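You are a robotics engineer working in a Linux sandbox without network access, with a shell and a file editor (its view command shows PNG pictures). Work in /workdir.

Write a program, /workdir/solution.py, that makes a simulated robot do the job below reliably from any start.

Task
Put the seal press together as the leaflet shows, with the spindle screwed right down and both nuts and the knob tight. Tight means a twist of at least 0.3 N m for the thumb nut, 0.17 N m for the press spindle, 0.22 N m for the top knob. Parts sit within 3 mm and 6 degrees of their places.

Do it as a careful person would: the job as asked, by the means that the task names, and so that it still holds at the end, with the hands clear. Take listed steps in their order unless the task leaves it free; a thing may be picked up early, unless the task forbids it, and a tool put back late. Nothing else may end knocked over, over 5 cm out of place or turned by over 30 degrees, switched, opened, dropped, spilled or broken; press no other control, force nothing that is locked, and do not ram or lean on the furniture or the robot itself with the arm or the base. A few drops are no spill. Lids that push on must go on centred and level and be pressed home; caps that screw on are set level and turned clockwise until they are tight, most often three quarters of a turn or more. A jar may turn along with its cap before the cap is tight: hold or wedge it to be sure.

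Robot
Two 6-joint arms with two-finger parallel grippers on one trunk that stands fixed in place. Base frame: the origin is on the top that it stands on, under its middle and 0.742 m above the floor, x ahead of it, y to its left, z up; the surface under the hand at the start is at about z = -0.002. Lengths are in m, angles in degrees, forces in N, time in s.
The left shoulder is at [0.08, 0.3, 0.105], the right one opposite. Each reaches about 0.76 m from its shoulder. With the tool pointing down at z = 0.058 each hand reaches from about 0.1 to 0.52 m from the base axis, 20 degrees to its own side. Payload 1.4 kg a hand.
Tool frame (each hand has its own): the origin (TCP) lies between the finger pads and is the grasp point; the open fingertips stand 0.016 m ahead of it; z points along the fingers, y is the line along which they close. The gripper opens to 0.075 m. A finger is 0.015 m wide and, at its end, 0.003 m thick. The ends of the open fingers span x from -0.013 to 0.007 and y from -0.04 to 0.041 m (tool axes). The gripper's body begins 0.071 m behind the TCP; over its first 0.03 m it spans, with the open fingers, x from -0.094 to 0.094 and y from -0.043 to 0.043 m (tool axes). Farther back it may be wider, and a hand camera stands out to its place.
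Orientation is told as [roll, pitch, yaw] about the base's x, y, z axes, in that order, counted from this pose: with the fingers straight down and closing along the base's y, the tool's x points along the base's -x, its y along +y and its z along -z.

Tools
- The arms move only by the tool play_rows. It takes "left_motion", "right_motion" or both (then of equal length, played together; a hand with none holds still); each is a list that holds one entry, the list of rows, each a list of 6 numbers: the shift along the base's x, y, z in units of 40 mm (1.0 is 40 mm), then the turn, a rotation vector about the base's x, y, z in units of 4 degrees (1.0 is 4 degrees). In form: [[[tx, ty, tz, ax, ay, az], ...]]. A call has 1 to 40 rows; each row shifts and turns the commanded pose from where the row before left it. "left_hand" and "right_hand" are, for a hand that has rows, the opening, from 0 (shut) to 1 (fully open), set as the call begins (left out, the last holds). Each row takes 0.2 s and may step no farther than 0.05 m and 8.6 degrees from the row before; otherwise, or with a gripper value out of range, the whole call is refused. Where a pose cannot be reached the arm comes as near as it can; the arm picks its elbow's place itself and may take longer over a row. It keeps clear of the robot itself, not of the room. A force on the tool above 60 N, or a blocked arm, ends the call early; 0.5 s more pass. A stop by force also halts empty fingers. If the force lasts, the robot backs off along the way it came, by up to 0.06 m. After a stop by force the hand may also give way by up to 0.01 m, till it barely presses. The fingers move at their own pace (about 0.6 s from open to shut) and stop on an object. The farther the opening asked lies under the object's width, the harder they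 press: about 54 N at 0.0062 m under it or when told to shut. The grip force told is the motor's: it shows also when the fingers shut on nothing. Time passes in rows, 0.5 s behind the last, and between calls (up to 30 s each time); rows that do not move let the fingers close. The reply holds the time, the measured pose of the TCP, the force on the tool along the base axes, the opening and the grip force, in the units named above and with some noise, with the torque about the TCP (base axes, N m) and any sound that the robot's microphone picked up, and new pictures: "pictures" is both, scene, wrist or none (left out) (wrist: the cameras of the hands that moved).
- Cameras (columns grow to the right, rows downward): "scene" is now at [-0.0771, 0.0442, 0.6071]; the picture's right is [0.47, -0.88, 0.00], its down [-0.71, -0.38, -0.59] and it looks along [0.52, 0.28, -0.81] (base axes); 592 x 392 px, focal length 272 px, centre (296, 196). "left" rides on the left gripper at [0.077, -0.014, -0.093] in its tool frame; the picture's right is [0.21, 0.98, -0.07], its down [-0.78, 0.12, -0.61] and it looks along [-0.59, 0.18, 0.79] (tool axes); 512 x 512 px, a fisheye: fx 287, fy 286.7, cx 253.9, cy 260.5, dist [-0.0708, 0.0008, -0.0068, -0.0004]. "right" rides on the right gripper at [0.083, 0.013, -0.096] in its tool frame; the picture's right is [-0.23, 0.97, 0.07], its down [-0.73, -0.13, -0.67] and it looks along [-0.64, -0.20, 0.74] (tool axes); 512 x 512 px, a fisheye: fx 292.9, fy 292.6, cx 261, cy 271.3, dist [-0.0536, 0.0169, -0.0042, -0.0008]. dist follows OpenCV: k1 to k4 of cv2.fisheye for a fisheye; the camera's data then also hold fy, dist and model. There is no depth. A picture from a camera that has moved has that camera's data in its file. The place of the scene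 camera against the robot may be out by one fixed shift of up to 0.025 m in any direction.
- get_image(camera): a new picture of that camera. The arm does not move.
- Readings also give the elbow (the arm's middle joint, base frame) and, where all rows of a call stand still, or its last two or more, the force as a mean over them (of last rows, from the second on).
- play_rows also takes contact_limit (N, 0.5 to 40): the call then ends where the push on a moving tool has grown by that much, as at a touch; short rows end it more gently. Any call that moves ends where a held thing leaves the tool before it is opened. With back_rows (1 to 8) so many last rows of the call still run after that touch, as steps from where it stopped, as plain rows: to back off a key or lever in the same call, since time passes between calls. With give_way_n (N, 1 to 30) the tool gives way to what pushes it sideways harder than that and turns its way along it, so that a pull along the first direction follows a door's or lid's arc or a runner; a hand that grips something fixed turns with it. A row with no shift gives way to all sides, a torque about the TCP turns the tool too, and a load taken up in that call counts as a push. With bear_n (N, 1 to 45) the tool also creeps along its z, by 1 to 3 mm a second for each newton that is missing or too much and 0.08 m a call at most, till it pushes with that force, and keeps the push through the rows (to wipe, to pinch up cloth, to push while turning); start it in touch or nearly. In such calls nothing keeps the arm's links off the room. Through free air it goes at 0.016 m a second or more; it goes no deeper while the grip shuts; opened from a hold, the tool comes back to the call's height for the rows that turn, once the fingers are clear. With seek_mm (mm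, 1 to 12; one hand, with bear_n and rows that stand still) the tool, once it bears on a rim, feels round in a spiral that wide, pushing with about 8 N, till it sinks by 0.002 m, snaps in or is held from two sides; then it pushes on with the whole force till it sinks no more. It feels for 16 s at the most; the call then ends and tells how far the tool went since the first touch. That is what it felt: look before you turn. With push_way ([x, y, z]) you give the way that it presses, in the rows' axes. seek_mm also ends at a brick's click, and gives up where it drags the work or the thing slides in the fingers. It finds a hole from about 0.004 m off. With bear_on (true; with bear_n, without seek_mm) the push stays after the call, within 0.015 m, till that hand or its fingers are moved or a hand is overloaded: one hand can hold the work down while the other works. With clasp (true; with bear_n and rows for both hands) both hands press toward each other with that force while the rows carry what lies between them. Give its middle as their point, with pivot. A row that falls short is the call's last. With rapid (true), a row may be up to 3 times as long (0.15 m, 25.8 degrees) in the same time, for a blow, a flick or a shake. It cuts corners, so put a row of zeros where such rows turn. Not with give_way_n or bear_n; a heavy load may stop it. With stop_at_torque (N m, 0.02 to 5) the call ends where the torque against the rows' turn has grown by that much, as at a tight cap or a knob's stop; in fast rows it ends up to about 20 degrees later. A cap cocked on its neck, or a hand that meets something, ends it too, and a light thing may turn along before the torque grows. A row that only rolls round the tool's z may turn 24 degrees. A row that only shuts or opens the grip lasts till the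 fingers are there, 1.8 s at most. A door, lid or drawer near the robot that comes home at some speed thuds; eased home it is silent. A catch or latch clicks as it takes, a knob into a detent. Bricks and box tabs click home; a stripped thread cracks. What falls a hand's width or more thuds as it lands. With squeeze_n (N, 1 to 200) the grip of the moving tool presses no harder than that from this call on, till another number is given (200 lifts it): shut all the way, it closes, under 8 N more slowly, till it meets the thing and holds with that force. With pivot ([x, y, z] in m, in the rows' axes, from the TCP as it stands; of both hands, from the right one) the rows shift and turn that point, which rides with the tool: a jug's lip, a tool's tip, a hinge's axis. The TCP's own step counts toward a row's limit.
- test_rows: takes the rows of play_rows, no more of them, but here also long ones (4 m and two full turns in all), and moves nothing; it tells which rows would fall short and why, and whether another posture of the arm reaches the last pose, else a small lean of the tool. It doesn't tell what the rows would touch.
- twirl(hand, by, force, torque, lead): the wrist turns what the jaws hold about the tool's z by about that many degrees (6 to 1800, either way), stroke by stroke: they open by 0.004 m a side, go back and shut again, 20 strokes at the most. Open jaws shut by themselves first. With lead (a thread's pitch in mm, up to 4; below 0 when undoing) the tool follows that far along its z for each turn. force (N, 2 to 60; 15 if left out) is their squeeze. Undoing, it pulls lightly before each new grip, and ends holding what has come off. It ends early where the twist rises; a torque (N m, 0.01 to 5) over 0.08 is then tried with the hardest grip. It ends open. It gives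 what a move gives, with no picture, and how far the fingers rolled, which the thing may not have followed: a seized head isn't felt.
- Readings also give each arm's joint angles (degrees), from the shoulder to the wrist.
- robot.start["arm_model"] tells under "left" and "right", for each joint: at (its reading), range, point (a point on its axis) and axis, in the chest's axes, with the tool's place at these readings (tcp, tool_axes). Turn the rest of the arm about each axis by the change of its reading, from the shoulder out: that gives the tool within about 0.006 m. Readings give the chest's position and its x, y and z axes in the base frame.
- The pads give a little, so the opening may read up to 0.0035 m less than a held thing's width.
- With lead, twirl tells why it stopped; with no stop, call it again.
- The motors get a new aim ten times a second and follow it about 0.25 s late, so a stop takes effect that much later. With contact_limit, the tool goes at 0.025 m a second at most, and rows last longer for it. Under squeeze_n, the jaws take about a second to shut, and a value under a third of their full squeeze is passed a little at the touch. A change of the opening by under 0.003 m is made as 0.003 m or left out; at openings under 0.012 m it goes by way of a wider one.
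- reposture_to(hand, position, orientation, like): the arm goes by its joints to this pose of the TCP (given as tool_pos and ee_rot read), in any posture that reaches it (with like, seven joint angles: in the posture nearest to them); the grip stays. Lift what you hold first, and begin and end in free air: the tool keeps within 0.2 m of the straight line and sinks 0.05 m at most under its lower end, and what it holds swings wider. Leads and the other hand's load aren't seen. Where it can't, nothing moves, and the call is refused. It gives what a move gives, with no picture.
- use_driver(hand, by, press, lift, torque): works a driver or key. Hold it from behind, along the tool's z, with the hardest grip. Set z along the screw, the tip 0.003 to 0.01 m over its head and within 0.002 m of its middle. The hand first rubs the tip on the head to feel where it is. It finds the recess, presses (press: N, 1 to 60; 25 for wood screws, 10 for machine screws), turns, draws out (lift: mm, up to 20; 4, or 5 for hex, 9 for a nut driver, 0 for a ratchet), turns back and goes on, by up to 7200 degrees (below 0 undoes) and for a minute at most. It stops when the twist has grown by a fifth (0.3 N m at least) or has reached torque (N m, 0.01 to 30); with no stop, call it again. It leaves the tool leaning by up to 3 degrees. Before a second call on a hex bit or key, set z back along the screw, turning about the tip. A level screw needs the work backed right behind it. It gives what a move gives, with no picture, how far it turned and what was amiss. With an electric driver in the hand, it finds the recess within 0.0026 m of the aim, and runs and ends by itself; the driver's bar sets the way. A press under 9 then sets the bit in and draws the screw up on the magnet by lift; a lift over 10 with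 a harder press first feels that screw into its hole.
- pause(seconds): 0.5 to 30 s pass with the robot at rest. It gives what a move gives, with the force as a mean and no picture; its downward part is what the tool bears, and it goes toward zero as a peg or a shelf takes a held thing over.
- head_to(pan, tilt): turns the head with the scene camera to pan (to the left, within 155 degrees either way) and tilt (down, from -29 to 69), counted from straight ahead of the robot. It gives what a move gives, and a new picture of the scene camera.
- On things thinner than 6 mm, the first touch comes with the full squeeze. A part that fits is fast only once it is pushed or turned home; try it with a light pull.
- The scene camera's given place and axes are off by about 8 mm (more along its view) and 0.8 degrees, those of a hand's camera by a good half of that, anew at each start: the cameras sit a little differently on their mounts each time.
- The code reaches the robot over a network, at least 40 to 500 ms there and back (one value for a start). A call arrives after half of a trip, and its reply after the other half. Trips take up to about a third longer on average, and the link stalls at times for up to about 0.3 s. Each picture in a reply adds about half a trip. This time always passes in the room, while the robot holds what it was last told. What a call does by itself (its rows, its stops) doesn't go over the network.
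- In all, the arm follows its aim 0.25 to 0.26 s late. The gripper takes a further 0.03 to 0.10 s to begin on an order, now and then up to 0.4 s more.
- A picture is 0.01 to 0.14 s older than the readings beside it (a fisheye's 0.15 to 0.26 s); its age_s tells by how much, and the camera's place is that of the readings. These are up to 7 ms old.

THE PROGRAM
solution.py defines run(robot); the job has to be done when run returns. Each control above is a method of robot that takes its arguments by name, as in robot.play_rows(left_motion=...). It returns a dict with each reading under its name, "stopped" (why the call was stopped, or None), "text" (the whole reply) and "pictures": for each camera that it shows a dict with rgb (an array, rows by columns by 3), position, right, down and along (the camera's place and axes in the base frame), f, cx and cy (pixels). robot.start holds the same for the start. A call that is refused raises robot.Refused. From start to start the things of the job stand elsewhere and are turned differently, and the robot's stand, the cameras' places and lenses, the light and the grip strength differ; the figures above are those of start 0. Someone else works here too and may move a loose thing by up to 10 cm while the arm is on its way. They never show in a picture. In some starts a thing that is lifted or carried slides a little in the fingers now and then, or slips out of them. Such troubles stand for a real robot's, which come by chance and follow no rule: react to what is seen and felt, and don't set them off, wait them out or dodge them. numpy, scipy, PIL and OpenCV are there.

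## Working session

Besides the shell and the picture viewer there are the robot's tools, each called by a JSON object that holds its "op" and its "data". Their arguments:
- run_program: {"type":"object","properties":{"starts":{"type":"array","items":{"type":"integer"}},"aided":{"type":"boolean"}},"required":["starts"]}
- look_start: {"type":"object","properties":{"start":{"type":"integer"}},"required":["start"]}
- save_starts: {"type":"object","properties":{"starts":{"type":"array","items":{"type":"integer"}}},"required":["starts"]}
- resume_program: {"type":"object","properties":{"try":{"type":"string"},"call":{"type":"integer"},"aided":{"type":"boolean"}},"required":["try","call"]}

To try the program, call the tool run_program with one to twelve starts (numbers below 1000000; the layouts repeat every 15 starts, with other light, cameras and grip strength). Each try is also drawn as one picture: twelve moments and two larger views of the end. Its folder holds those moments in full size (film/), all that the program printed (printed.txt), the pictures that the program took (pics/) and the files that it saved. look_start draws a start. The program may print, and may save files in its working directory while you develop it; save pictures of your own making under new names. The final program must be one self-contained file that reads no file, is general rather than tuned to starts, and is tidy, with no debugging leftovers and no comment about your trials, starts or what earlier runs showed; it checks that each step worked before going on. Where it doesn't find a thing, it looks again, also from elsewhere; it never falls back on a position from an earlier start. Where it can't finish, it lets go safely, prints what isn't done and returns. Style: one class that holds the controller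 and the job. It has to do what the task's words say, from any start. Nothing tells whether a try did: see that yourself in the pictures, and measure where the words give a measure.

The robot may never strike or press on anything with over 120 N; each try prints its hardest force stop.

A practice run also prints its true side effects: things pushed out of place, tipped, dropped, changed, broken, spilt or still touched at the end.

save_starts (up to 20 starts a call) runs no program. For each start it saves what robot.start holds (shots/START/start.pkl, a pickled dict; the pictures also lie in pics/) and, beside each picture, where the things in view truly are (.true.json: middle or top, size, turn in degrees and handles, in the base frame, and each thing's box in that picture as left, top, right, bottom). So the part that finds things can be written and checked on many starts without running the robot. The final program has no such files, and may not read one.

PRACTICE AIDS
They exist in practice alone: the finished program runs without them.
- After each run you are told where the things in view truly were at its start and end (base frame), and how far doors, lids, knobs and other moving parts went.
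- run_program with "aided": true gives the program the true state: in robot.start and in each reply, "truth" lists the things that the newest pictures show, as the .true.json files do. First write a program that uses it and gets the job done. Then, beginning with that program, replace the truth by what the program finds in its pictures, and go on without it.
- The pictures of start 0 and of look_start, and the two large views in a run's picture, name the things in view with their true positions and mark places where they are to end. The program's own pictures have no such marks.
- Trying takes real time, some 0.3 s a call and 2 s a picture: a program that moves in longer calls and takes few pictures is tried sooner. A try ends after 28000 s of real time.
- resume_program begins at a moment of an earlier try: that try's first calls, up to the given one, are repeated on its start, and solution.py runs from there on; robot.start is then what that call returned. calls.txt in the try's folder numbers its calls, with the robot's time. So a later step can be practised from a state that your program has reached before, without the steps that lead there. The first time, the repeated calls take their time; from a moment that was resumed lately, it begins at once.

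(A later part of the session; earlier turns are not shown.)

```bash
cd /workdir && sed -n 1,400p src/70_job.py
```

```text
    # ------------------------------------------------------------ choosing a grasp

    def grasp(self, kind, spins, tilts):
        """Poses of the tool on a part, in the part's axes. They come from its top, from its side or from its foot."""
        end = np.sign(np.cos(tilts)) * (np.abs(np.cos(tilts)) > np.cos(STEEPEST))
        height = PARTS[kind].grip * self.mm + 0.002 * np.abs(np.sin(2 * tilts)) * end
        height -= (0.012 if kind == "die" else 0.003) * (end < 0)
        return shift(z=height) @ turn(Z, spins) @ turn(Y, -tilts) @ DOWN @ shift(z=-0.005 - 0.003 * np.abs(end))

    def grasps(self, kind, place):
        """The grasps from above and with level jaws on a part at that place, and their tilts against its axis."""
        up = place[2, :3]
        spins = heading(up) + np.arange(24) * 15 * DEG if kind in ROUND else (0, np.pi)
        spins, tilts = np.array(list(product(spins, np.arange(-24, 24) * 7.5 * DEG))).T
        grasps = self.grasp(kind, spins, tilts)
        if kind in HEIGHTS and abs(up[1]) > 0.7:
            on_side = shift(z=HEIGHTS[kind] / 2 * self.mm) @ turn(X, -np.sign(up[1]) * np.pi / 2)
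            grasps, tilts = on_side @ shift(z=0.005 - MIDDLES[kind]) @ grasps, np.full(len(tilts), np.pi / 2)
        level = np.abs(grasps[:, :3, 1] @ up) < (0.2 if kind in ROUND else 0.72)
        good = level & (grasps[:, :3, 2] @ up < -np.cos(STEEPEST))
        return grasps[good], tilts[good]

    def span(self, thing, grasp):
        """How far apart the fingers are in that grasp."""
        on_side = thing.kind in HEIGHTS and abs(grasp[2, 1]) > 0.7
        return (HEIGHTS[thing.kind] if on_side else PARTS[thing.kind].width) * self.mm

    def rate(self, arm, tools, lifts, width, *spared):
        """A cost for each pose at which to grip or let go, coming from that far off. It grows near the joints' ends,
        near other things, and near poses that have led to trouble."""
        way = np.array([self.posture(arm, pose(position=share * lifts) @ tools) for share in (0, 0.3, 0.6, 1)])
        low, slack = way[0], joint_room(way).min(0)
        cost = np.where(slack > 0, np.abs(low[:, 5]) + np.maximum(4 - slack / DEG, 0) / 2, np.inf)
        snags = sum(norm(gap(snag, tools) / np.repeat([0.04, 20 * DEG], 3)) < 1 for snag in self.snags)
        cost += np.where(snags < 2, 4 * snags, np.inf)
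        good = np.flatnonzero(np.isfinite(cost))
        if len(good):
            *obstacles, table = self.obstacles(arm, *spared)
            room = np.min([room_between(*self.body(arm, postures[good], width), obstacles) for postures in way], 0)
            cost[good] += np.interp(room, (0, 0.003, 0.012), (9, 3, 0), left=np.inf)
            points, radii = self.body(arm, low[good], width)
            margins = np.minimum(radii - 0.0025, 0.004)  # only the fingertips may come right down to the table
            cost[good] += np.where(room_between(points, radii + margins, [table]) > 0, 0, np.inf)
        return cost

    def lifts(self, kind, places, grasps):
        """The way by which the hand comes and goes: along the fingers, but straight up from the spindle's block."""
        standing = (places[..., 2, 2:3] > 0.7) & (kind == "spindle")
        return np.where(standing, 0.04 * Z, 0.035 * unit(0.5 * Z - (places @ grasps)[..., :3, 2]))

    def rate_grasps(self, arm, thing, places, grasps):
        width = PARTS[thing.kind].width * self.mm + 0.014
        return self.rate(arm, places @ grasps, self.lifts(thing.kind, places, grasps), width, thing)

    def seats(self, kind, x):
        """The poses, in the base's axes, in which a part may go home."""
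        centre, spins = [x * self.mm, 0], np.arange(0, 360, 15 if kind in ROUND else 90 if kind in HOSTS else 180) * DEG
        for host in self.things:
            if host.fitted and host.kind == HOSTS.get(kind):
                place = inverse(self.place(self.base)) @ self.place(host)
                centre, spins = carry(place, Z * 0.04)[:2], spins + wrap(heading(place[:, 0]), np.pi / 2)
        return shift(*centre, PARTS[kind].seat * self.mm) @ turn(Z, spins)

    def nearest_seat(self, thing, x):
        seats = self.seats(thing.kind, x)
        return seats[norm(gap(self.spot(thing), seats)[:, 3:]).argmin()]

    def rate_seats(self, thing, seats, grasp):
        arm, part, tools = self.worker, PARTS[thing.kind], self.place(self.base) @ seats @ grasp
        lift = Z * ((part.gates[0] - part.seat) * self.mm + 0.01)
        cost = self.rate(arm, tools, lift, part.width * self.mm + 0.01, thing)
        if thing.kind in CAPS:  # the hand has to be able to turn on from there
            return np.max([np.roll(cost, step) for step in range(9)], 0)
        if thing.kind == "fly arm" and self.the("knob").rest is not None:  # its balls shouldn't bar the way to the knob
            balls = carry(seats, np.outer(ENDS["fly arm"], X) * self.mm) - self.spot(self.the("knob"))[:3, 3]
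            cost += 100 * np.maximum(0.1 - norm(balls[..., :2]).min(1), 0)
        return cost + 12 * norm((seats @ grasp @ arm.lens)[:, :2, 3])

    def choose_grasp(self, thing, place, x):
        """The best grasp by which the working arm can take a part at that place and also fit it, if there is one."""
        grasps, tilts = self.grasps(thing.kind, place)
        cost = self.rate_grasps(self.worker, thing, place, grasps)
        cost += np.where(np.abs(tilts) < 70 * DEG, np.abs(tilts) / (8 * DEG), np.inf)
        seats, best, least = self.seats(thing.kind, x), None, np.inf
        while cost.min(initial=np.inf) < least:
            index = cost.argmin()
            total = cost[index] + self.rate_seats(thing, seats, grasps[index]).min()
            if total < least:
                best, least = grasps[index], total
            cost[tilts == tilts[index]] = np.inf
        return best

    # ------------------------------------------------------------ taking a part

    def reach_for(self, arm, thing, grasp):
        """Brings the open fingers round a part, by sight."""
        opening, lift = PARTS[thing.kind].width * self.mm + 0.014, self.lifts(thing.kind, self.place(thing), grasp)
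        self.travel(arm, self.nearest_posture(arm, shift(*lift) @ self.place(thing) @ grasp), opening)
        for share in (0.9, 0.6, 0.6):
            self.settle(arm, shift(*share * lift) @ self.place(thing) @ grasp, -unit(lift))
            self.expect(thing, self.place(thing), (2, 2, 1, 0.3, 0.3, 1))
            if self.sight(thing, self.look(arm), 0.55 * CLEAR[thing.kind]) is False:
                raise RuntimeError(f"the {thing.kind} is not where it was")
            if share < 0.9 and norm(np.cross(unit(lift), (self.tool(arm) - self.place(thing) @ grasp)[:3, 3])) < 0.003:
                break
        self.close_in(arm, self.place(thing) @ grasp)
        if (self.tool(arm) - self.place(thing) @ grasp)[2, 3] > 0.005:
            raise RuntimeError(f"the fingers met something at the {thing.kind}")

    def seize(self, arm, thing, grasp):
        """Shuts the fingers on a part, which squares it and centres it between them."""
        self.reach_for(arm, thing, grasp)
        self.grip(arm, 0, PARTS[thing.kind].squeeze)
        hold, planned, pivot = inverse(self.tool(arm)) @ self.place(thing), inverse(grasp), carry(grasp, 0.008 * Z)
        rotation = (turn(Y, -gap(grasp, inverse(hold))[4]) @ planned)[:3, :3]
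        arm.held, hold = thing, pose(rotation, carry(hold, pivot) * [1, 0, 1] - rotation @ pivot)
        self.expect(thing, self.tool(arm) @ hold, np.zeros(6))
        self.check_grip(arm)

    def take(self, arm, thing, grasp):
        self.seize(arm, thing, grasp)
        self.move_by(arm, self.lifts(thing.kind, self.place(thing), grasp))
        self.sight_load(arm, self.look(arm))

    def holds(self, arm, thing):
        return abs(arm.width + 0.0012 - self.span(thing, inverse(self.place(thing)) @ self.tool(arm))) < 0.004

    def check_grip(self, arm):
        if not self.holds(arm, arm.held):
            raise RuntimeError(f"the {arm.held.kind} is not in the fingers")

    def likeness(self, thing, place, spread, picture):
        """Expects a thing at that place, and tells how much of its outline shows at its best turn about its axis."""
        fits = []
        for spin in (0, 30, 60):
            self.expect(thing, place @ turn(Z, spin * DEG), spread)
            fits.append(self.trace(thing, picture))
        return max((fit.score for fit in fits if fit), default=0)

    def sight_load(self, arm, picture):
        """Finds how the part sits in the fingers, also if it has slid or was taken end for end."""
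        self.check_grip(arm)
        thing, place = arm.held, self.place(arm.held)
        steady = (0.7, 0.7, 0.7, 0.5, 0.5 if thing.kind in ROUND else 1.5, 0.5)
        jolted, slid = (2, 1, 2, 1, 3, 1), (8, 1, 8, 1, 9, 1)
        if thing.kind == "spindle":
            turned = self.end_for_end(thing)
            if 0 < self.likeness(thing, place, jolted, picture) < self.likeness(thing, turned, jolted, picture) - 0.1:
                raise RuntimeError("the spindle is held end for end")
        for spread, least in ((steady, 0.55), (jolted, 0.86), (slid, 0.86 if thing.kind in CAPS else 0.64),
                              (steady, 0.55 * CLEAR[thing.kind])):
            self.expect(thing, place, spread)
            if self.sight(thing, picture, least) is not False:
                return
        raise RuntimeError(f"the {thing.kind} sits badly in the fingers")

    def let_go(self, arm, fitted, lift=0.04):
        thing, place = arm.held, self.place(arm.held)
        self.grip(arm, arm.width + 0.012)
        arm.held, thing.fitted = None, fitted
        self.expect(thing, place, (1.5, 1.5, 1.5, 1, 1, 1))
        self.move_by(arm, lift * Z)

    # ------------------------------------------------------------ getting a part to where it can be taken

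    def rim(self, thing):
        return np.vstack([part.points[::8] for part in SHAPES[thing.kind]]) * self.size

    def room_for(self, arm, thing, places):
        """How far a part at each of these places would be from everything else on the table."""
        return room_between(carry(np.array(places), self.rim(thing)), 0, self.obstacles(arm, thing)[:-1])

    def free_places(self, arm, thing, face):
        """Places near the base where an arm might lay a part down on that face, the handiest first."""
        spins, *spots = np.array(list(product(np.arange(0, 360, 30) * DEG, *[np.arange(-0.3, 0.31, 0.025)] * 2))).T
        places = self.resting(thing.kind, face, self.middle(self.base) * FLAT + np.c_[(*spots, 0 * spins)], spins)
        working, own = (norm(places[:, :2, 3] - side.foot[:2]) for side in (self.worker, arm))
        in_reach = (np.abs(working - 0.33) < 0.14) & (own < 0.52) & (places[:, 0, 3] > 0.08)
        good = in_reach & (np.abs(np.hypot(*spots) - 0.22) < 0.1)
        room = self.room_for(arm, thing, places[good])
        cost = np.abs(working - 0.33)[good] + 0.3 * norm(places[good, :3, 3] - self.middle(thing)) - 10 * room
        return places[good][np.argsort(np.where(room > 0.012, cost, np.inf))[:min(np.count_nonzero(room > 0.012), 200)]]

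    @staticmethod
    def release(places, grasp):
        """Where to let go of a part for it to rest at these places: a little askew, if the hand leans too far."""
        tools = places @ grasp
        lean = np.arctan2(tools[..., 2, 0], -tools[..., 2, 2])
        askew = np.clip(np.clip(lean, -45 * DEG, 36 * DEG) - lean, -14 * DEG, 14 * DEG)
        return shift(z=0.003) @ tools @ turn(Y, askew) @ inverse(grasp)

    def places_for(self, arm, thing, places, grasp):
        """Those of the places at which that grasp can let go from above, the best first."""
        places = places @ turn(Z, -heading(grasp[:, 2]) * (thing.kind in ROUND))
        places = places[(self.release(places, grasp) @ grasp)[:, 2, 2] < -np.cos(STEEPEST)]
        cost = self.rate_grasps(arm, thing, self.release(places, grasp), grasp) + np.arange(len(places)) / 50
        return places[np.argsort(cost)[:np.isfinite(cost).sum()]]

    def put_down(self, arm, place):
        thing = arm.held
        spot = inverse(self.place(self.base)) @ self.release(place, self.hold(arm))
        self.travel(arm, self.nearest_posture(arm, self.hand_for(arm, shift(z=0.025) @ spot)))
        self.hover(arm, shift(z=0.006) @ spot, 0.005, 0)
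        self.sink(arm, spot[2, 3] - 0.011)
        self.let_go(arm, False)
        self.expect(thing, place, (4, 4, 1, 1, 1, 4))

    def staging(self, thing, x):
        """An arm, a grasp and a place on the table that bring a part nearer to being taken for fitting, or None."""
        def fits(goal):
            return self.choose_grasp(thing, goal, x) is not None

        def stands_up(goal):
            holds, leans = self.grasps(thing.kind, goal)
            return self.rate_grasps(self.worker, thing, goal, holds[np.abs(leans) < 55 * DEG]).min() < 2
        place = self.place(thing)
        grasps, tilts = self.grasps(thing.kind, place)
        quarters = 1 - round(place[2, 2])
        aims = [(0, fits), (90, stands_up), (90, lambda goal: True)][:1 + quarters]
        if thing.kind == "spindle":
            aims = [(90, fits)]
        elif quarters and thing.kind not in ROUND:
            aims = [(FACES[thing.kind][quarters], lambda goal: self.turning(thing, goal))]
        for (face, serves), arm in product(aims, (self.worker, self.other(self.worker))):
            cost = self.rate_grasps(arm, thing, place, grasps)
            cost += np.arccos(-0.999 * (place @ grasps)[:, 2, 2]) / (15 * DEG)
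            cost[np.abs(np.abs(tilts) - face * DEG) > 55 * DEG] = np.inf
            places = self.free_places(arm, thing, face)
            for index in np.argsort(cost)[:min(np.isfinite(cost).sum(), 8)]:
                goals = self.places_for(arm, thing, places, grasps[index])
                for goal in filter(serves, goals[::len(goals) // 40 + 1] if face else goals[:6]):
                    return arm, grasps[index], goal
        return None

    def turning(self, thing, place):
        """How the working arm can get a long part from its side or its back onto its foot, if there is room for it:
        poses of the tool for a light grip, in which the part swivels, and then for a firm one."""
        arm, kind, options = self.worker, thing.kind, []
        if kind in ROUND or place[2, 2] > 0.5 or is_leaning(kind, place):
            return None
        if place[2, 2] > -0.5:  # tilted over its lower edge
            edge = shift(y=-np.sign(place[2, 1]) * PARTS[kind].width / 2 * self.mm)
            tilts = -np.sign(place[2, 1]) * np.linspace(0, np.arccos(place[2, 2]) - 37 * DEG, 6)
            places = place @ edge @ turn(X, tilts) @ inverse(edge)
            options = [(places[:1] @ grasp, places @ grasp, places) for grasp in self.grasps(kind, place)[0]]
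        else:  # raised by one end, swung through and laid down end over end
            middle, arc = carry(place, Z * MIDDLES[kind] * self.size), np.linspace(0, np.pi / 2, 7)
            rest = self.table_height + MIDDLES[kind] * self.size + 0.003 - middle[2]
            along = np.r_[60, 60, 78 - 138 * np.sin(arc)] * self.mm
            up = np.r_[0, rest + 160 * self.mm * np.cos([0, *arc])]
            slopes = turn(Y, np.minimum(np.pi / 2 - arc, 55 * DEG))
            for end, spin, lean in product((0, np.pi), (0, np.pi), np.arange(-22, 78, 11)):
                frame = shift(*middle) @ turn(Z, heading(place[:, 0]) + end)
                leans = np.clip(np.r_[lean, lean, [lean - 55] * 7], -30 - 250 * up, 30 + 250 * up) * DEG
                tools = frame @ shift(along, 0, up) @ turn(Y, leans) @ turn(Z, spin) @ DOWN @ shift(z=-0.006)
                places = frame @ shift(along, 0, up)[2:] @ slopes @ shift(0.06, 0, -MIDDLES[kind])
                options.append((tools[:2], tools[2:], places))
        light, firm, places = map(np.array, zip(*options))
        tools = np.concatenate([light, firm, firm[:, -1:] @ shift(z=-0.035)], 1)
        grasps = inverse(place) @ tools[:, 0]
        cost = self.rate(arm, np.vstack(tools), 0.005 * Z, self.span(thing, grasps[0]) + 0.004, thing)
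        cost = cost.reshape(len(tools), -1).max(1) + self.rate_grasps(arm, thing, place, grasps) + 3 * tools[:, 0, 2, 2]
        for index in np.argsort(cost)[:np.isfinite(cost).sum()]:
            if self.room_for(arm, thing, places[index]).min() > 0:
                return light[index], firm[index]
        return None

    def turn_over(self, thing, legs):
        arm = self.worker
        self.reach_for(arm, thing, inverse(self.place(thing)) @ legs[0][0])
        aside = shift(*(self.tool(arm) - legs[0][0])[:2, 3])
        for squeeze, tools in zip((14, 40), legs):
            self.grip(arm, 0, squeeze)
            postures = [self.nearest_posture(arm, tool) for tool in aside @ tools]
            self.glide(arm, spread_rows([arm.aim, *postures], 0.3), rows=3)
        self.grip(arm, arm.width + 0.008)
        self.move_by(arm, -0.035 * self.tool(arm)[:3, 2])
        self.lose(thing, self.place(thing))

    def slides(self, arm, thing, moves):
        """Those of the moves (a shift and a swing) for which there is room on the table, each with its number and its
        course. Those come first that leave the part easiest to take, and not where it has lain before."""
        place, centre, shares, options = self.place(thing), shift(*self.middle(thing)), np.linspace(0, 1, 6), []
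        grasps = self.grasps(thing.kind, place)[0]
        grasps = grasps[::5] if len(grasps) > 100 else grasps
        for index, (way, swing) in enumerate(moves):
            course = pose(position=np.outer(shares, way)) @ centre @ turn(Z, shares * swing) @ inverse(centre)
            places = course @ place
            room = self.room_for(arm, thing, places)
            if room.min() > min(room[0], 0.003) - 0.003:
                ease = min(self.rate_grasps(arm, thing, places[-1], grasps).min(), 10)
                reaches = norm((places[-1] @ grasps @ inverse(HAND))[:, :2, 3] - arm.foot[:2])
                strain = 60 * max(reaches.min() - 0.38, 0.3 - reaches.mean(), 0)
                tried = sum(norm(spot - self.middle(thing) - way) < 0.025 for spot in thing.trail)
                options.append((ease + strain + 2 * tried + 20 * norm(way) + 0.9 * abs(swing), index, course))
        return [option[1:] for option in sorted(options)]

    def compass(self):
        return (self.place(self.base) @ turn(Z, np.arange(12) * 30 * DEG))[:, :3, 0]

    def drag(self, thing):
        """Draws a long part by one of its ends to a better place, and tells whether that could be done."""
        if thing.kind in ROUND:
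            return False
        arm, place = self.arm_for(self.middle(thing)), self.place(thing)
        grasps, opening = self.grasps(thing.kind, place)[0], PARTS[thing.kind].width * self.mm + 0.02
        tools = shift(z=0.003) @ np.vstack([place @ shift(end * self.mm) @ grasps for end in ENDS[thing.kind]])
        moves = [(length * way, swing) for way, length, swing in product(self.compass(), (0.04, 0.1), (0, -0.6, 0.6))]
        for index, course in self.slides(arm, thing, [(0 * X, 0), *moves]):
            if index == 0:
                break
            cost = sum(self.rate(arm, motion @ tools, 0.04 * Z, opening, thing) for motion in course[[0, 3, 5]])
            if np.isfinite(cost).any():
                first, *onward = course @ tools[(cost + 8 * tools[:, 2, 2]).argmin()]
                self.travel(arm, self.posture(arm, shift(z=0.04) @ first), opening)
                self.close_in(arm, first)
                self.grip(arm, 0, 30)
                for tool in onward:
                    self.close_in(arm, tool)
                self.grip(arm, opening)
                self.move_by(arm, 0.04 * Z)
                self.expect(thing, course[-1] @ place, (6, 6, 1, 1, 1, 6))
                return True
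        return False

    def shoves(self, arm, thing):
        """Points at which to push a part and how far, the best first."""
        place = self.place(thing)
        level = turn(Z, heading(place[:, 0]))[:3]
        if thing.kind in ROUND:
            pushes = [(0, length * way) for way, length in product(self.compass(), (0.04, 0.1))]
        else:
            pushes = [(end, length * level[:, axis]) for end, axis in ((-1, 1), (1, 1), (0, 1), (0, 0))
                      for length in (-0.06, -0.04, 0.04, 0.06)]
        moves = [(push / (1 + abs(end)), end * push @ level[:, 1] / 0.09) for end, push in pushes]
        for index, _ in self.slides(arm, thing, moves):
            end, push = pushes[index]
            point = self.middle(thing) + 0.045 * end * place[:3, 0]
            yield point + ((carry(place, self.rim(thing)) - point) @ unit(push)).min() * unit(push), push

    def shove(self, thing):
        """Pushes a part to a better place, with the fingers as a fork, and tells whether that could be done."""
        heights = (0.009, 0.02) if self.middle(thing)[2] > 0.019 else (0.009,)
        veers, tilts, rolls, backs, heights = np.array(list(product(
            np.array([-120, -60, -25, 0, 25, 60, 120]) * DEG, np.array([8, 22, 35, 45, 55]) * DEG,
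            np.arange(4) * np.pi / 2, (0.012, 0.02, 0.03, 0.045), heights))).T
        for arm in sorted(self.arms, key=lambda arm: arm is not self.arm_for(self.middle(thing))):
            for point, push in self.shoves(arm, thing):
                tips, leans = point - backs[:, None] * unit(push), heading(point - arm.foot) + veers
                tools = (shift(*tips[:, :2].T, self.table_height + heights) @ turn(Z, leans) @ turn(Y, -tilts)
                         @ turn(Z, heading(push) + rolls - leans) @ DOWN @ shift(z=-0.014))
                pushes = push + backs[:, None] * unit(push)
                cost = self.rate(arm, tools, 0.045 * Z, FORK)
                cost += 3 * tilts + 2 * np.abs(np.sin(rolls)) + 100 * heights + 30 * backs
                for share in (0.35, 0.7, 1):
                    if (good := np.isfinite(cost)).any():
                        onward = shift(*share * pushes[good].T) @ tools[good]
                        cost[good] += self.rate(arm, onward, 0.045 * Z * (share == 1), FORK, thing)
                if np.isfinite(cost).any():
                    tool, push = tools[cost.argmin()], pushes[cost.argmin()]
                    self.travel(arm, self.posture(arm, shift(z=0.045) @ tool), FORK)
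                    self.close_in(arm, tool)
                    self.close_in(arm, shift(*push) @ tool)
                    self.move_by(arm, 0.045 * Z)
                    return True
        return False

    def is_overhung(self, thing, reach=0.1):
        """Whether this is the knob, and it lies under where the fly arm goes."""
        return thing.kind == "knob" and thing.rest is not None and norm(self.spot(thing)[:2, 3]) < reach

    def uncover(self, thing):
        """Takes the fly arm off again if it overhangs a part, and tells whether it did."""
        fly_arm = self.the("fly arm")
        if not (fly_arm.fitted and self.is_overhung(thing, 0.16)):
            return False
        self.done.discard(("fly arm", 0))
        self.seize_again(fly_arm, 0)
        self.move_by(self.worker, 0.015 * Z)
        self.recover()
        return True

    def make_ready(self, thing, x):
        """Gets a part to lie so that the working hand can take it and fit it, and gives the grasp for that."""
        for _ in range(8):
            self.locate(thing)
            thing.trail.append(self.middle(thing))
            grasp = self.choose_grasp(thing, self.place(thing), x)
            if grasp is not None and not self.is_overhung(thing):
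                return grasp
            if legs := self.turning(thing, self.place(thing)):
                self.turn_over(thing, legs)
            elif move := self.staging(thing, x):
                arm, grasp, goal = move
                self.train(arm)
                self.sight_all(self.view(arm, self.middle(thing), 0.09))
                self.take(arm, thing, grasp)
                self.put_down(arm, goal)
                thing.upended = False
```

```bash
cd /workdir && sed -n 400,780p src/70_job.py
```

```text
                thing.upended = False
            elif not (self.drag(thing) or self.shove(thing) or self.uncover(thing)):
                break
        raise RuntimeError(f"the {thing.kind} can't be taken")

    def prepare(self, thing, x):
        """Does all that needs a free hand before a part is taken, and gives the grasp."""
        if thing.kind == "fly arm" and self.is_overhung(self.the("knob")):
            self.make_ready(self.the("knob"), 0)
        grasp = self.make_ready(thing, x)
        if thing.kind == "fly arm":
            self.find_square()
        elif thing.kind == "knob" and len(thing.trail) > 1:  # the fly arm lies loose while the hand works near it
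            self.fit(self.the("fly arm"), 0)
            grasp = self.make_ready(thing, x)
        return grasp

    # ------------------------------------------------------------ fitting a part

    def hold(self, arm):
        """The pose of the tool in the axes of what it holds."""
        return inverse(self.place(arm.held)) @ self.tool(arm)

    def hand_for(self, arm, spot):
        """The pose of the tool that puts what it holds at a pose given in the base's axes."""
        return self.place(self.base) @ spot @ self.hold(arm)

    def spot(self, thing):
        return inverse(self.place(self.base)) @ self.place(thing)

    def inspect(self, arm):
        picture = self.look(arm)
        self.sight_load(arm, picture)
        self.sight_all(picture, 0.22)

    def hover(self, arm, spot, tolerance, looks):
        """Brings the held part to a pose given in the base's axes."""
        for attempt in range(looks + 2):
            self.settle(arm, self.hand_for(arm, spot))
            if attempt < looks:
                self.inspect(arm)
            miss = gap(spot, self.spot(arm.held))
            if norm(miss[:2]) + (0 if arm.held.kind in ROUND else 0.03 * abs(miss[5])) < tolerance * (1 + attempt / 4):
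                break
        arm.friction = self.reply[arm.hand + "_force"][2]

    def push(self, arm):
        """How hard the hand presses down, beyond what it read in free air."""
        return self.reply[arm.hand + "_force"][2] - arm.friction

    def lower(self, arm, height, stride=0.08):
        """Aims the held part straight at a height over the base's foot, and tells how far it stays above that."""
        aim = self.tool(arm, arm.aim)
        lead = aim[2, 3] - self.tool(arm)[2, 3]
        self.follow(arm, self.line(arm, shift(z=height - self.spot(arm.held)[2, 3] - lead) @ aim, stride))
        self.check_grip(arm)
        return self.spot(arm.held)[2, 3] - height

    def sink(self, arm, goal, step=0.002):
        """Lowers the held part step by step to a height, and tells whether nothing held it up."""
        start = self.spot(arm.held)[2, 3]
        heights = np.linspace(start, goal, max(int((start - goal) / step), 0) + 2)[1:]
        return all(self.lower(arm, height, 25 * step) < 0.003 and self.push(arm) < 6 for height in heights)

    def stir(self, arm, twist):
        """Moves the held part round in a small circle and to and fro about its axis."""
        phase = np.linspace(0, 2 * np.pi, 10)[1:]
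        size = np.r_[np.ones(8), 0] * 0.8 * MM
        centre, circle = shift(*self.middle(arm.held)), shift(size * np.cos(phase), size * np.sin(phase))
        moves = circle @ centre @ turn(Z, twist * np.sin(phase)) @ inverse(centre)
        self.follow(arm, self.posture(arm, moves @ self.tool(arm, arm.aim)))

    def pass_gate(self, arm, seat, gate):
        """Gets the held part past a rim at that height, by light taps round where the cameras show it.
        Gives the seat as it was felt."""
        for attempt, offset in enumerate(SEARCH):
            self.hover(arm, shift(*offset, gate + 0.004 - seat[2, 3]) @ seat, 0.7 * MM, (2, 1, 0, 0)[attempt % 4])
            self.sink(arm, gate - 0.005)
            if self.spot(arm.held)[2, 3] > gate - 0.003:
                self.stir(arm, 8 * DEG if arm.held.kind == "fly arm" else DEG)
                self.sink(arm, gate - 0.005)
            if self.spot(arm.held)[2, 3] < gate - 0.003:
                return shift(*offset) @ seat
            self.lower(arm, gate + 0.004)
            arm.aim = arm.joints
        raise RuntimeError(f"the {arm.held.kind} does not go on")

    def push_home(self, arm, seat):
        """Lowers the held part as far as it goes. Where it binds, it is stirred and centred anew in turn."""
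        for attempt in range(7):
            if self.sink(arm, seat[2, 3] + 0.003, 0.005):
                self.sink(arm, seat[2, 3] - 0.005)
            height = (self.spot(arm.held) - seat)[2, 3]
            if height < 0.002 + attempt * 0.4 * MM:
                return
            if attempt % 2:
                self.hover(arm, shift(z=height + 0.002) @ seat, 0.7 * MM, 1)
            else:
                self.stir(arm, DEG)

    def bring(self, thing, x, grasp):
        """Carries the held part over its seat, and gives that seat."""
        arm, part, seats = self.worker, PARTS[thing.kind], self.seats(thing.kind, x)
        as_held, as_planned = (self.rate_seats(thing, seats, hold) for hold in (self.hold(arm), grasp))
        seat = seats[np.minimum(as_held, as_planned + 10).argmin()]
        above = shift(z=(part.gates[0] - part.seat) * self.mm + 0.012) @ seat
        self.travel(arm, self.nearest_posture(arm, self.hand_for(arm, above)))
        self.inspect(arm)
        return seat

    def set_on(self, thing, seat):
        """Threads the held part on from where it is, and lets go of it."""
        arm = self.worker
        gates = [gate * self.mm for gate in PARTS[thing.kind].gates if gate * self.mm < self.spot(thing)[2, 3] + 0.003]
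        if thing.kind in CAPS:
            self.start_thread(arm, seat, PARTS[thing.kind].gates[0] * self.mm)
        else:
            for gate in gates:
                seat = self.pass_gate(arm, seat, gate)
            self.push_home(arm, shift(z=SPINDLE_THREAD * self.mm * (thing.kind == "spindle")) @ seat)
        self.let_go(arm, True, 0.03)

    def seize_again(self, thing, x):
        """Takes hold of a part that is on the press."""
        grasp = self.choose_grasp(thing, self.place(thing), x)
        if grasp is None:
            raise RuntimeError(f"there is no room to take hold of the {thing.kind}")
        self.seize(self.worker, thing, grasp)
        self.inspect(self.worker)

    # ------------------------------------------------------------ screwing

    def arc(self, arm, thing, tool, angles):
        """Postures that turn a pose of the tool about a part's axis, and follow its thread."""
        centre = shift(*self.place(thing)[:3, 3])
        lead = shift(z=angles * PARTS[thing.kind].pitch * MM / (2 * np.pi))
        return self.posture(arm, lead @ centre @ turn(Z, angles) @ inverse(centre) @ tool)

    def sweep(self, arm, thing, tool, margin=1):
        """The angles, falling, through which that pose of the tool can be turned about a part, with so many mm and
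        degrees to spare."""
        angles = np.arange(48, -49, -1) * 5 * DEG
        postures, opening = self.arc(arm, thing, tool, angles), PARTS[thing.kind].width * self.mm + 0.012
        room = room_between(*self.body(arm, postures, opening), self.obstacles(arm, thing))
        jumps = norm(np.gradient(postures, axis=0)) > 15 * DEG
        bad = (joint_room(postures) < margin * DEG) | (room < margin * MM) | jumps
        run = np.cumsum(bad)
        return angles[(run == run[48]) & ~bad & ~bad[48]]

    def stroke(self, arm, thing, tool, angles, stride=1.7, **options):
        path = spread_rows([arm.aim, *self.arc(arm, thing, tool, angles)], stride)
        return self.follow(arm, path, rapid=True, **options)

    def is_fast(self, arm):
        """Pulls lightly on the held part, which comes up if it is loose."""
        rest = self.spot(arm.held)[2, 3]
        for lift in np.arange(1, 11, 1.5) * MM:
            if self.lower(arm, rest + lift) < -0.005 or self.push(arm) < -12:
                self.lower(arm, rest)
                return True
        return False

    def start_thread(self, arm, seat, gate):
        """Sets the held part on its thread and turns it till a light pull shows that it has caught."""
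        thing = arm.held
        for offset in SEARCH[:5]:
            self.hover(arm, shift(*offset, gate + 0.004 - seat[2, 3]) @ seat, 0.7 * MM, 2)
            self.sink(arm, seat[2, 3])
            tool = self.tool(arm, arm.aim)
            sweeps = self.sweep(arm, thing, tool), self.sweep(arm, thing, tool, -2)[:-3]
            angles = max((np.r_[0, sweep[sweep < 0]] for sweep in sweeps), key=len)
            self.stroke(arm, thing, tool, angles, 1, stop_at_torque=0.25)
            if self.is_fast(arm):
                return
            self.stroke(arm, thing, shift(z=0.012) @ tool, angles[::-1])
            arm.aim = arm.joints
        thing.upended = thing.fallen  # it looks much the same upside down
        raise RuntimeError(f"the {thing.kind} does not catch its thread")

    def screw_down(self, thing, x):
        """Turns a part that sits on its thread, stroke by stroke, till it is tight."""
        arm, part, seat = self.worker, PARTS[thing.kind], self.place(self.base) @ self.seats(thing.kind, x)[0]
        self.expect(thing, shift(z=0.014) @ seat, np.zeros(6))
        upright = shift(*seat[:3, 3]) @ turn(Z, heading(seat[:3, 3] - arm.foot))
        spins, tilts = np.array(list(product((0, -70, 70), (0, 6, 12, 18, 24, 30)))).T * DEG
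        tools = upright @ self.grasp(thing.kind, spins, tilts)
        options = [(tool, self.sweep(arm, thing, tool), tilt) for tool, tilt in zip(tools, tilts)]
        tool, angles, _ = max(options, key=lambda option: len(option[1]) - option[2] / (2 * DEG))
        if len(angles) < 4:
            raise RuntimeError(f"there is no room to turn the {thing.kind}")
        opening, now, drags, tight = part.width * self.mm + 0.012, 0, [0.05], False
        self.travel(arm, self.nearest_posture(arm, tool @ shift(z=-0.04)), opening)
        self.settle(arm, tool @ shift(z=-0.025), tool[:3, 2])
        self.close_in(arm, tool)
        for _ in range(int(9 * 2 * np.pi / np.ptp(angles))):
            self.stroke(arm, thing, tool, angles[angles >= now][::-1])
            arm.aim = arm.joints
            self.grip(arm, 0, 25)
            if not self.holds(arm, thing):
                self.lose(thing, seat @ shift(y=0.03))
                raise RuntimeError(f"the {thing.kind} is not on its thread")
            start = heading(self.tool(arm)[:, 1])
            free = self.stroke(arm, thing, shift(z=-MM) @ tool, angles, stop_at_torque=0.2)
            drags += [self.twist(arm)] * free
            self.grip(arm, opening)
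            now = angles[0] - max(wrap(start - heading(self.tool(arm)[:, 1]) - 3) + 3, 0)
            if not free:
                now, tight = self.tighten(thing, tool, now, angles, np.median(drags) + part.twist)
            if tight:
                return self.move_by(arm, -0.035 * self.tool(arm)[:3, 2])
        raise RuntimeError(f"the {thing.kind} does not get tight")

    def twist(self, arm):
        return self.reply[arm.hand + "_ft_torque"][2]

    def tighten(self, thing, tool, now, angles, needed):
        """Turns on in small steps with the hardest grip, till the twist is well over what is needed or the pads slip.
        Tells the angle reached and whether the part is tight."""
        arm, start, twists = self.worker, min(angles[0], angles.mean() + 25 * DEG), []
        self.stroke(arm, thing, tool, np.linspace(now, start, 12))
        arm.aim = arm.joints
        self.grip(arm, 0)
        for now in angles[angles < start][:14]:
            self.follow(arm, self.arc(arm, thing, tool, np.array([now])))
            twists.append(self.twist(arm) - needed)
            if np.count_nonzero(np.array(twists) > 0.25) > 1 or twists[-1] > 0.4:
                break
        self.grip(arm, arm.width + 0.013)
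        return now, max(twists) > 0.08

    def find_square(self):
        """Learns how the square of the spindle has come to stand."""
        spindle, vote = self.the("spindle"), 0
        for roll in (-60, -20, 20, 60):
            picture = self.view(self.worker, self.middle(spindle), 0.05, roll * DEG, 15 * DEG)
            self.sight_all(picture)
            vote += square_vote(picture, rescaled(inverse(self.camera(picture)) @ self.place(spindle), 1 / self.size))
        self.expect(spindle, self.place(spindle) @ turn(Z, np.angle(vote) / 4), (0.3, 0.3, 0.5, 0.2, 0.2, 0))

    # ------------------------------------------------------------ the job

    def lose(self, thing, place):
        """A part may have fallen from that place: it is to be looked for down there."""
        thing.fitted, thing.found, thing.upended, thing.fallen = False, False, False, True
        middle = carry(place, [Z * MIDDLES[thing.kind]]) * FLAT
        self.expect(thing, self.resting(thing.kind, FACES[thing.kind][0], middle, heading(place[:, 0]))[0], np.zeros(6))

    def suppose(self, thing, seat, height):
        self.expect(thing, self.place(self.base) @ shift(z=height) @ seat, (1, 1, 2, 1, 1, 1.5))

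    def view_seat(self, thing, roll):
        picture = self.view(self.worker, self.middle(thing), 0.05, roll, 15 * DEG)
        self.sight(self.base, picture)
        return picture

    def sight_on_seat(self, thing, seat, picture):
        """Looks for a part's outline and paint at every height over its seat, and tells whether it is there."""
        part, paint, likeness = PARTS[thing.kind], SHAPES[thing.kind][0].paint, {}
        maps = paint_maps(picture, self.unexplained(picture)[1], 120)
        probes = {paint: top_points(SHAPES[thing.kind], 0.2, 48)[paint]}
        for height in np.arange(0, part.gates[0] - part.seat + 3, 4) * self.mm:
            self.suppose(thing, seat, height)
            fit = self.trace(thing, picture)
            if fit and fit.score > 0.55 and paint_shares(picture, maps, probes, fit.frame[None]) > 0.2:
                likeness[height] = fit.score + 0.05 * (height == 0)
        self.suppose(thing, seat, max(likeness, key=likeness.get, default=0))
        return bool(likeness and self.sight(thing, picture))

    def height_on_seat(self, thing, x):
        """How far above its seat the cameras show a part to sit, or None if it isn't on there."""
        if thing.rest is None:
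            self.lose(thing, self.place(self.base) @ self.seats(thing.kind, x)[0])
        seat, heights = self.nearest_seat(thing, x), []
        *aside, height = (self.spot(thing) - seat)[:3, 3]
        if norm(aside) > 0.02:
            return None
        thing.fitted = thing.found = True
        for roll in (0, 60, -60):
            self.suppose(thing, seat, max(height, 0, *heights))
            if self.sight_on_seat(thing, seat, self.view_seat(thing, roll * DEG)):
                heights.append((self.spot(thing) - seat)[2, 3])
                if heights[-1] < HOME_WITHIN:
                    return heights[-1]
        if not heights:
            return self.lose(thing, self.place(self.base) @ seat @ shift(y=0.03))
        self.suppose(thing, seat, np.median(heights))
        return np.median(heights)

    def check_die(self, die):
        """Takes hold of the die again unless it lies flat in its ring, with its engraving upward."""
        contrasts = []
        self.expect(die, self.place(die), (1, 1, 2, 6, 6, 1))
        for roll in (0, 60, -60):
            picture = self.view_seat(die, roll * DEG)
            self.sight(die, picture)
            contrasts.append(engraving(picture, self.view_of(die, picture)(self.mean)))
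        plain, askew = np.mean(contrasts) < 0.012, norm(self.spot(die)[:2, 2]) > (3.5 + len(die.trail) / 2) * DEG
        if plain or askew:
            self.seize_again(die, 0)
            self.expect(die, self.end_for_end(die) if plain else self.place(die), np.zeros(6))
            raise RuntimeError("the die lies " + ("upside down" if plain else "askew"))

    def lay_aside(self, arm):
        """Lifts the held part clear of the press and lays it on the table, if there is a place for it."""
        thing, spot, grasp = arm.held, self.spot(arm.held), self.hold(arm)
        lift = max(0.12 * self.size * (norm(spot[:2, 3]) < 0.08) - carry(spot, self.rim(thing))[:, 2].min(), 0.02)
        self.close_in(arm, shift(z=lift) @ self.tool(arm))
        for face in (*FACES[thing.kind], 180):
            for place in self.places_for(arm, thing, self.free_places(arm, thing, face), grasp):
                return self.put_down(arm, place)

    def recover(self):
        """Frees the hands after any trouble: lays down what they hold, and lifts them."""
        for arm in self.arms:
            thing, arm.aim = arm.held, arm.joints
            if thing and arm.width > 0.008:
                with suppress(RuntimeError):
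                    self.lay_aside(arm)
            if arm.held:
                place, arm.held = self.place(thing), None
                self.lose(thing, place)
            if thing and not thing.found or self.clearance(arm, [arm.joints], self.obstacles(arm))[0] < 0.015:
                with suppress(RuntimeError):
                    self.grip(arm, arm.width + 0.012)
                    self.close_in(arm, shift(z=0.04) @ self.tool(arm))

    def step(self, kind, x):
        """Fits the nearest loose part of that kind, x mm from the middle of the base."""
        def distance(thing):
            return 1 if thing.rest is None else norm(self.middle(thing) - self.middle(self.base))
        self.snags = []
        self.fit(min((thing for thing in self.kit if thing.kind == kind and not thing.fitted), key=distance), x)

    def fit(self, thing, x):
        """Gets a part home. Each round begins with a look at its seat, and does what is still missing."""
        threaded = loose = PARTS[thing.kind].pitch > 0
        for _ in range(20):
            try:
                height = self.height_on_seat(thing, x)
                if height is None:
                    grasp, loose = self.prepare(thing, x), threaded
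                    self.take(self.worker, thing, grasp)
                    self.set_on(thing, self.bring(thing, x, grasp))
                elif height < HOME_WITHIN and not loose:
                    if thing.kind == "die":
                        self.check_die(thing)
                    return self.done.add((thing.kind, x))
                elif threaded:
                    self.screw_down(thing, x)
                    loose = False
                else:
                    self.seize_again(thing, x)
                    self.set_on(thing, self.nearest_seat(thing, x))
            except (RuntimeError, ValueError) as trouble:
                print(f"Trouble: {trouble}.")
                self.snags += [self.tool(arm) for arm in self.arms if not (arm.held or thing.fitted)]
                self.recover()
            if thing.misses > 5:
                break
        raise RuntimeError(f"the {thing.kind} could not be fitted")

    def open_steps(self):
        return [step for step in STEPS if step not in self.done]

    def work(self):
        try:
            self.survey()
            while self.open_steps():
                self.step(*self.open_steps()[0])
            print("The seal press is put together.")
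        except Exception as trouble:
            print(f"Stopped: {trouble}. Not done:", ", ".join(kind for kind, _ in self.open_steps()))
            with suppress(Exception):
                self.recover()
        for arm in self.arms:
            with suppress(Exception):
                self.park(arm)


def run(robot):
    SealPress(robot).work()
```

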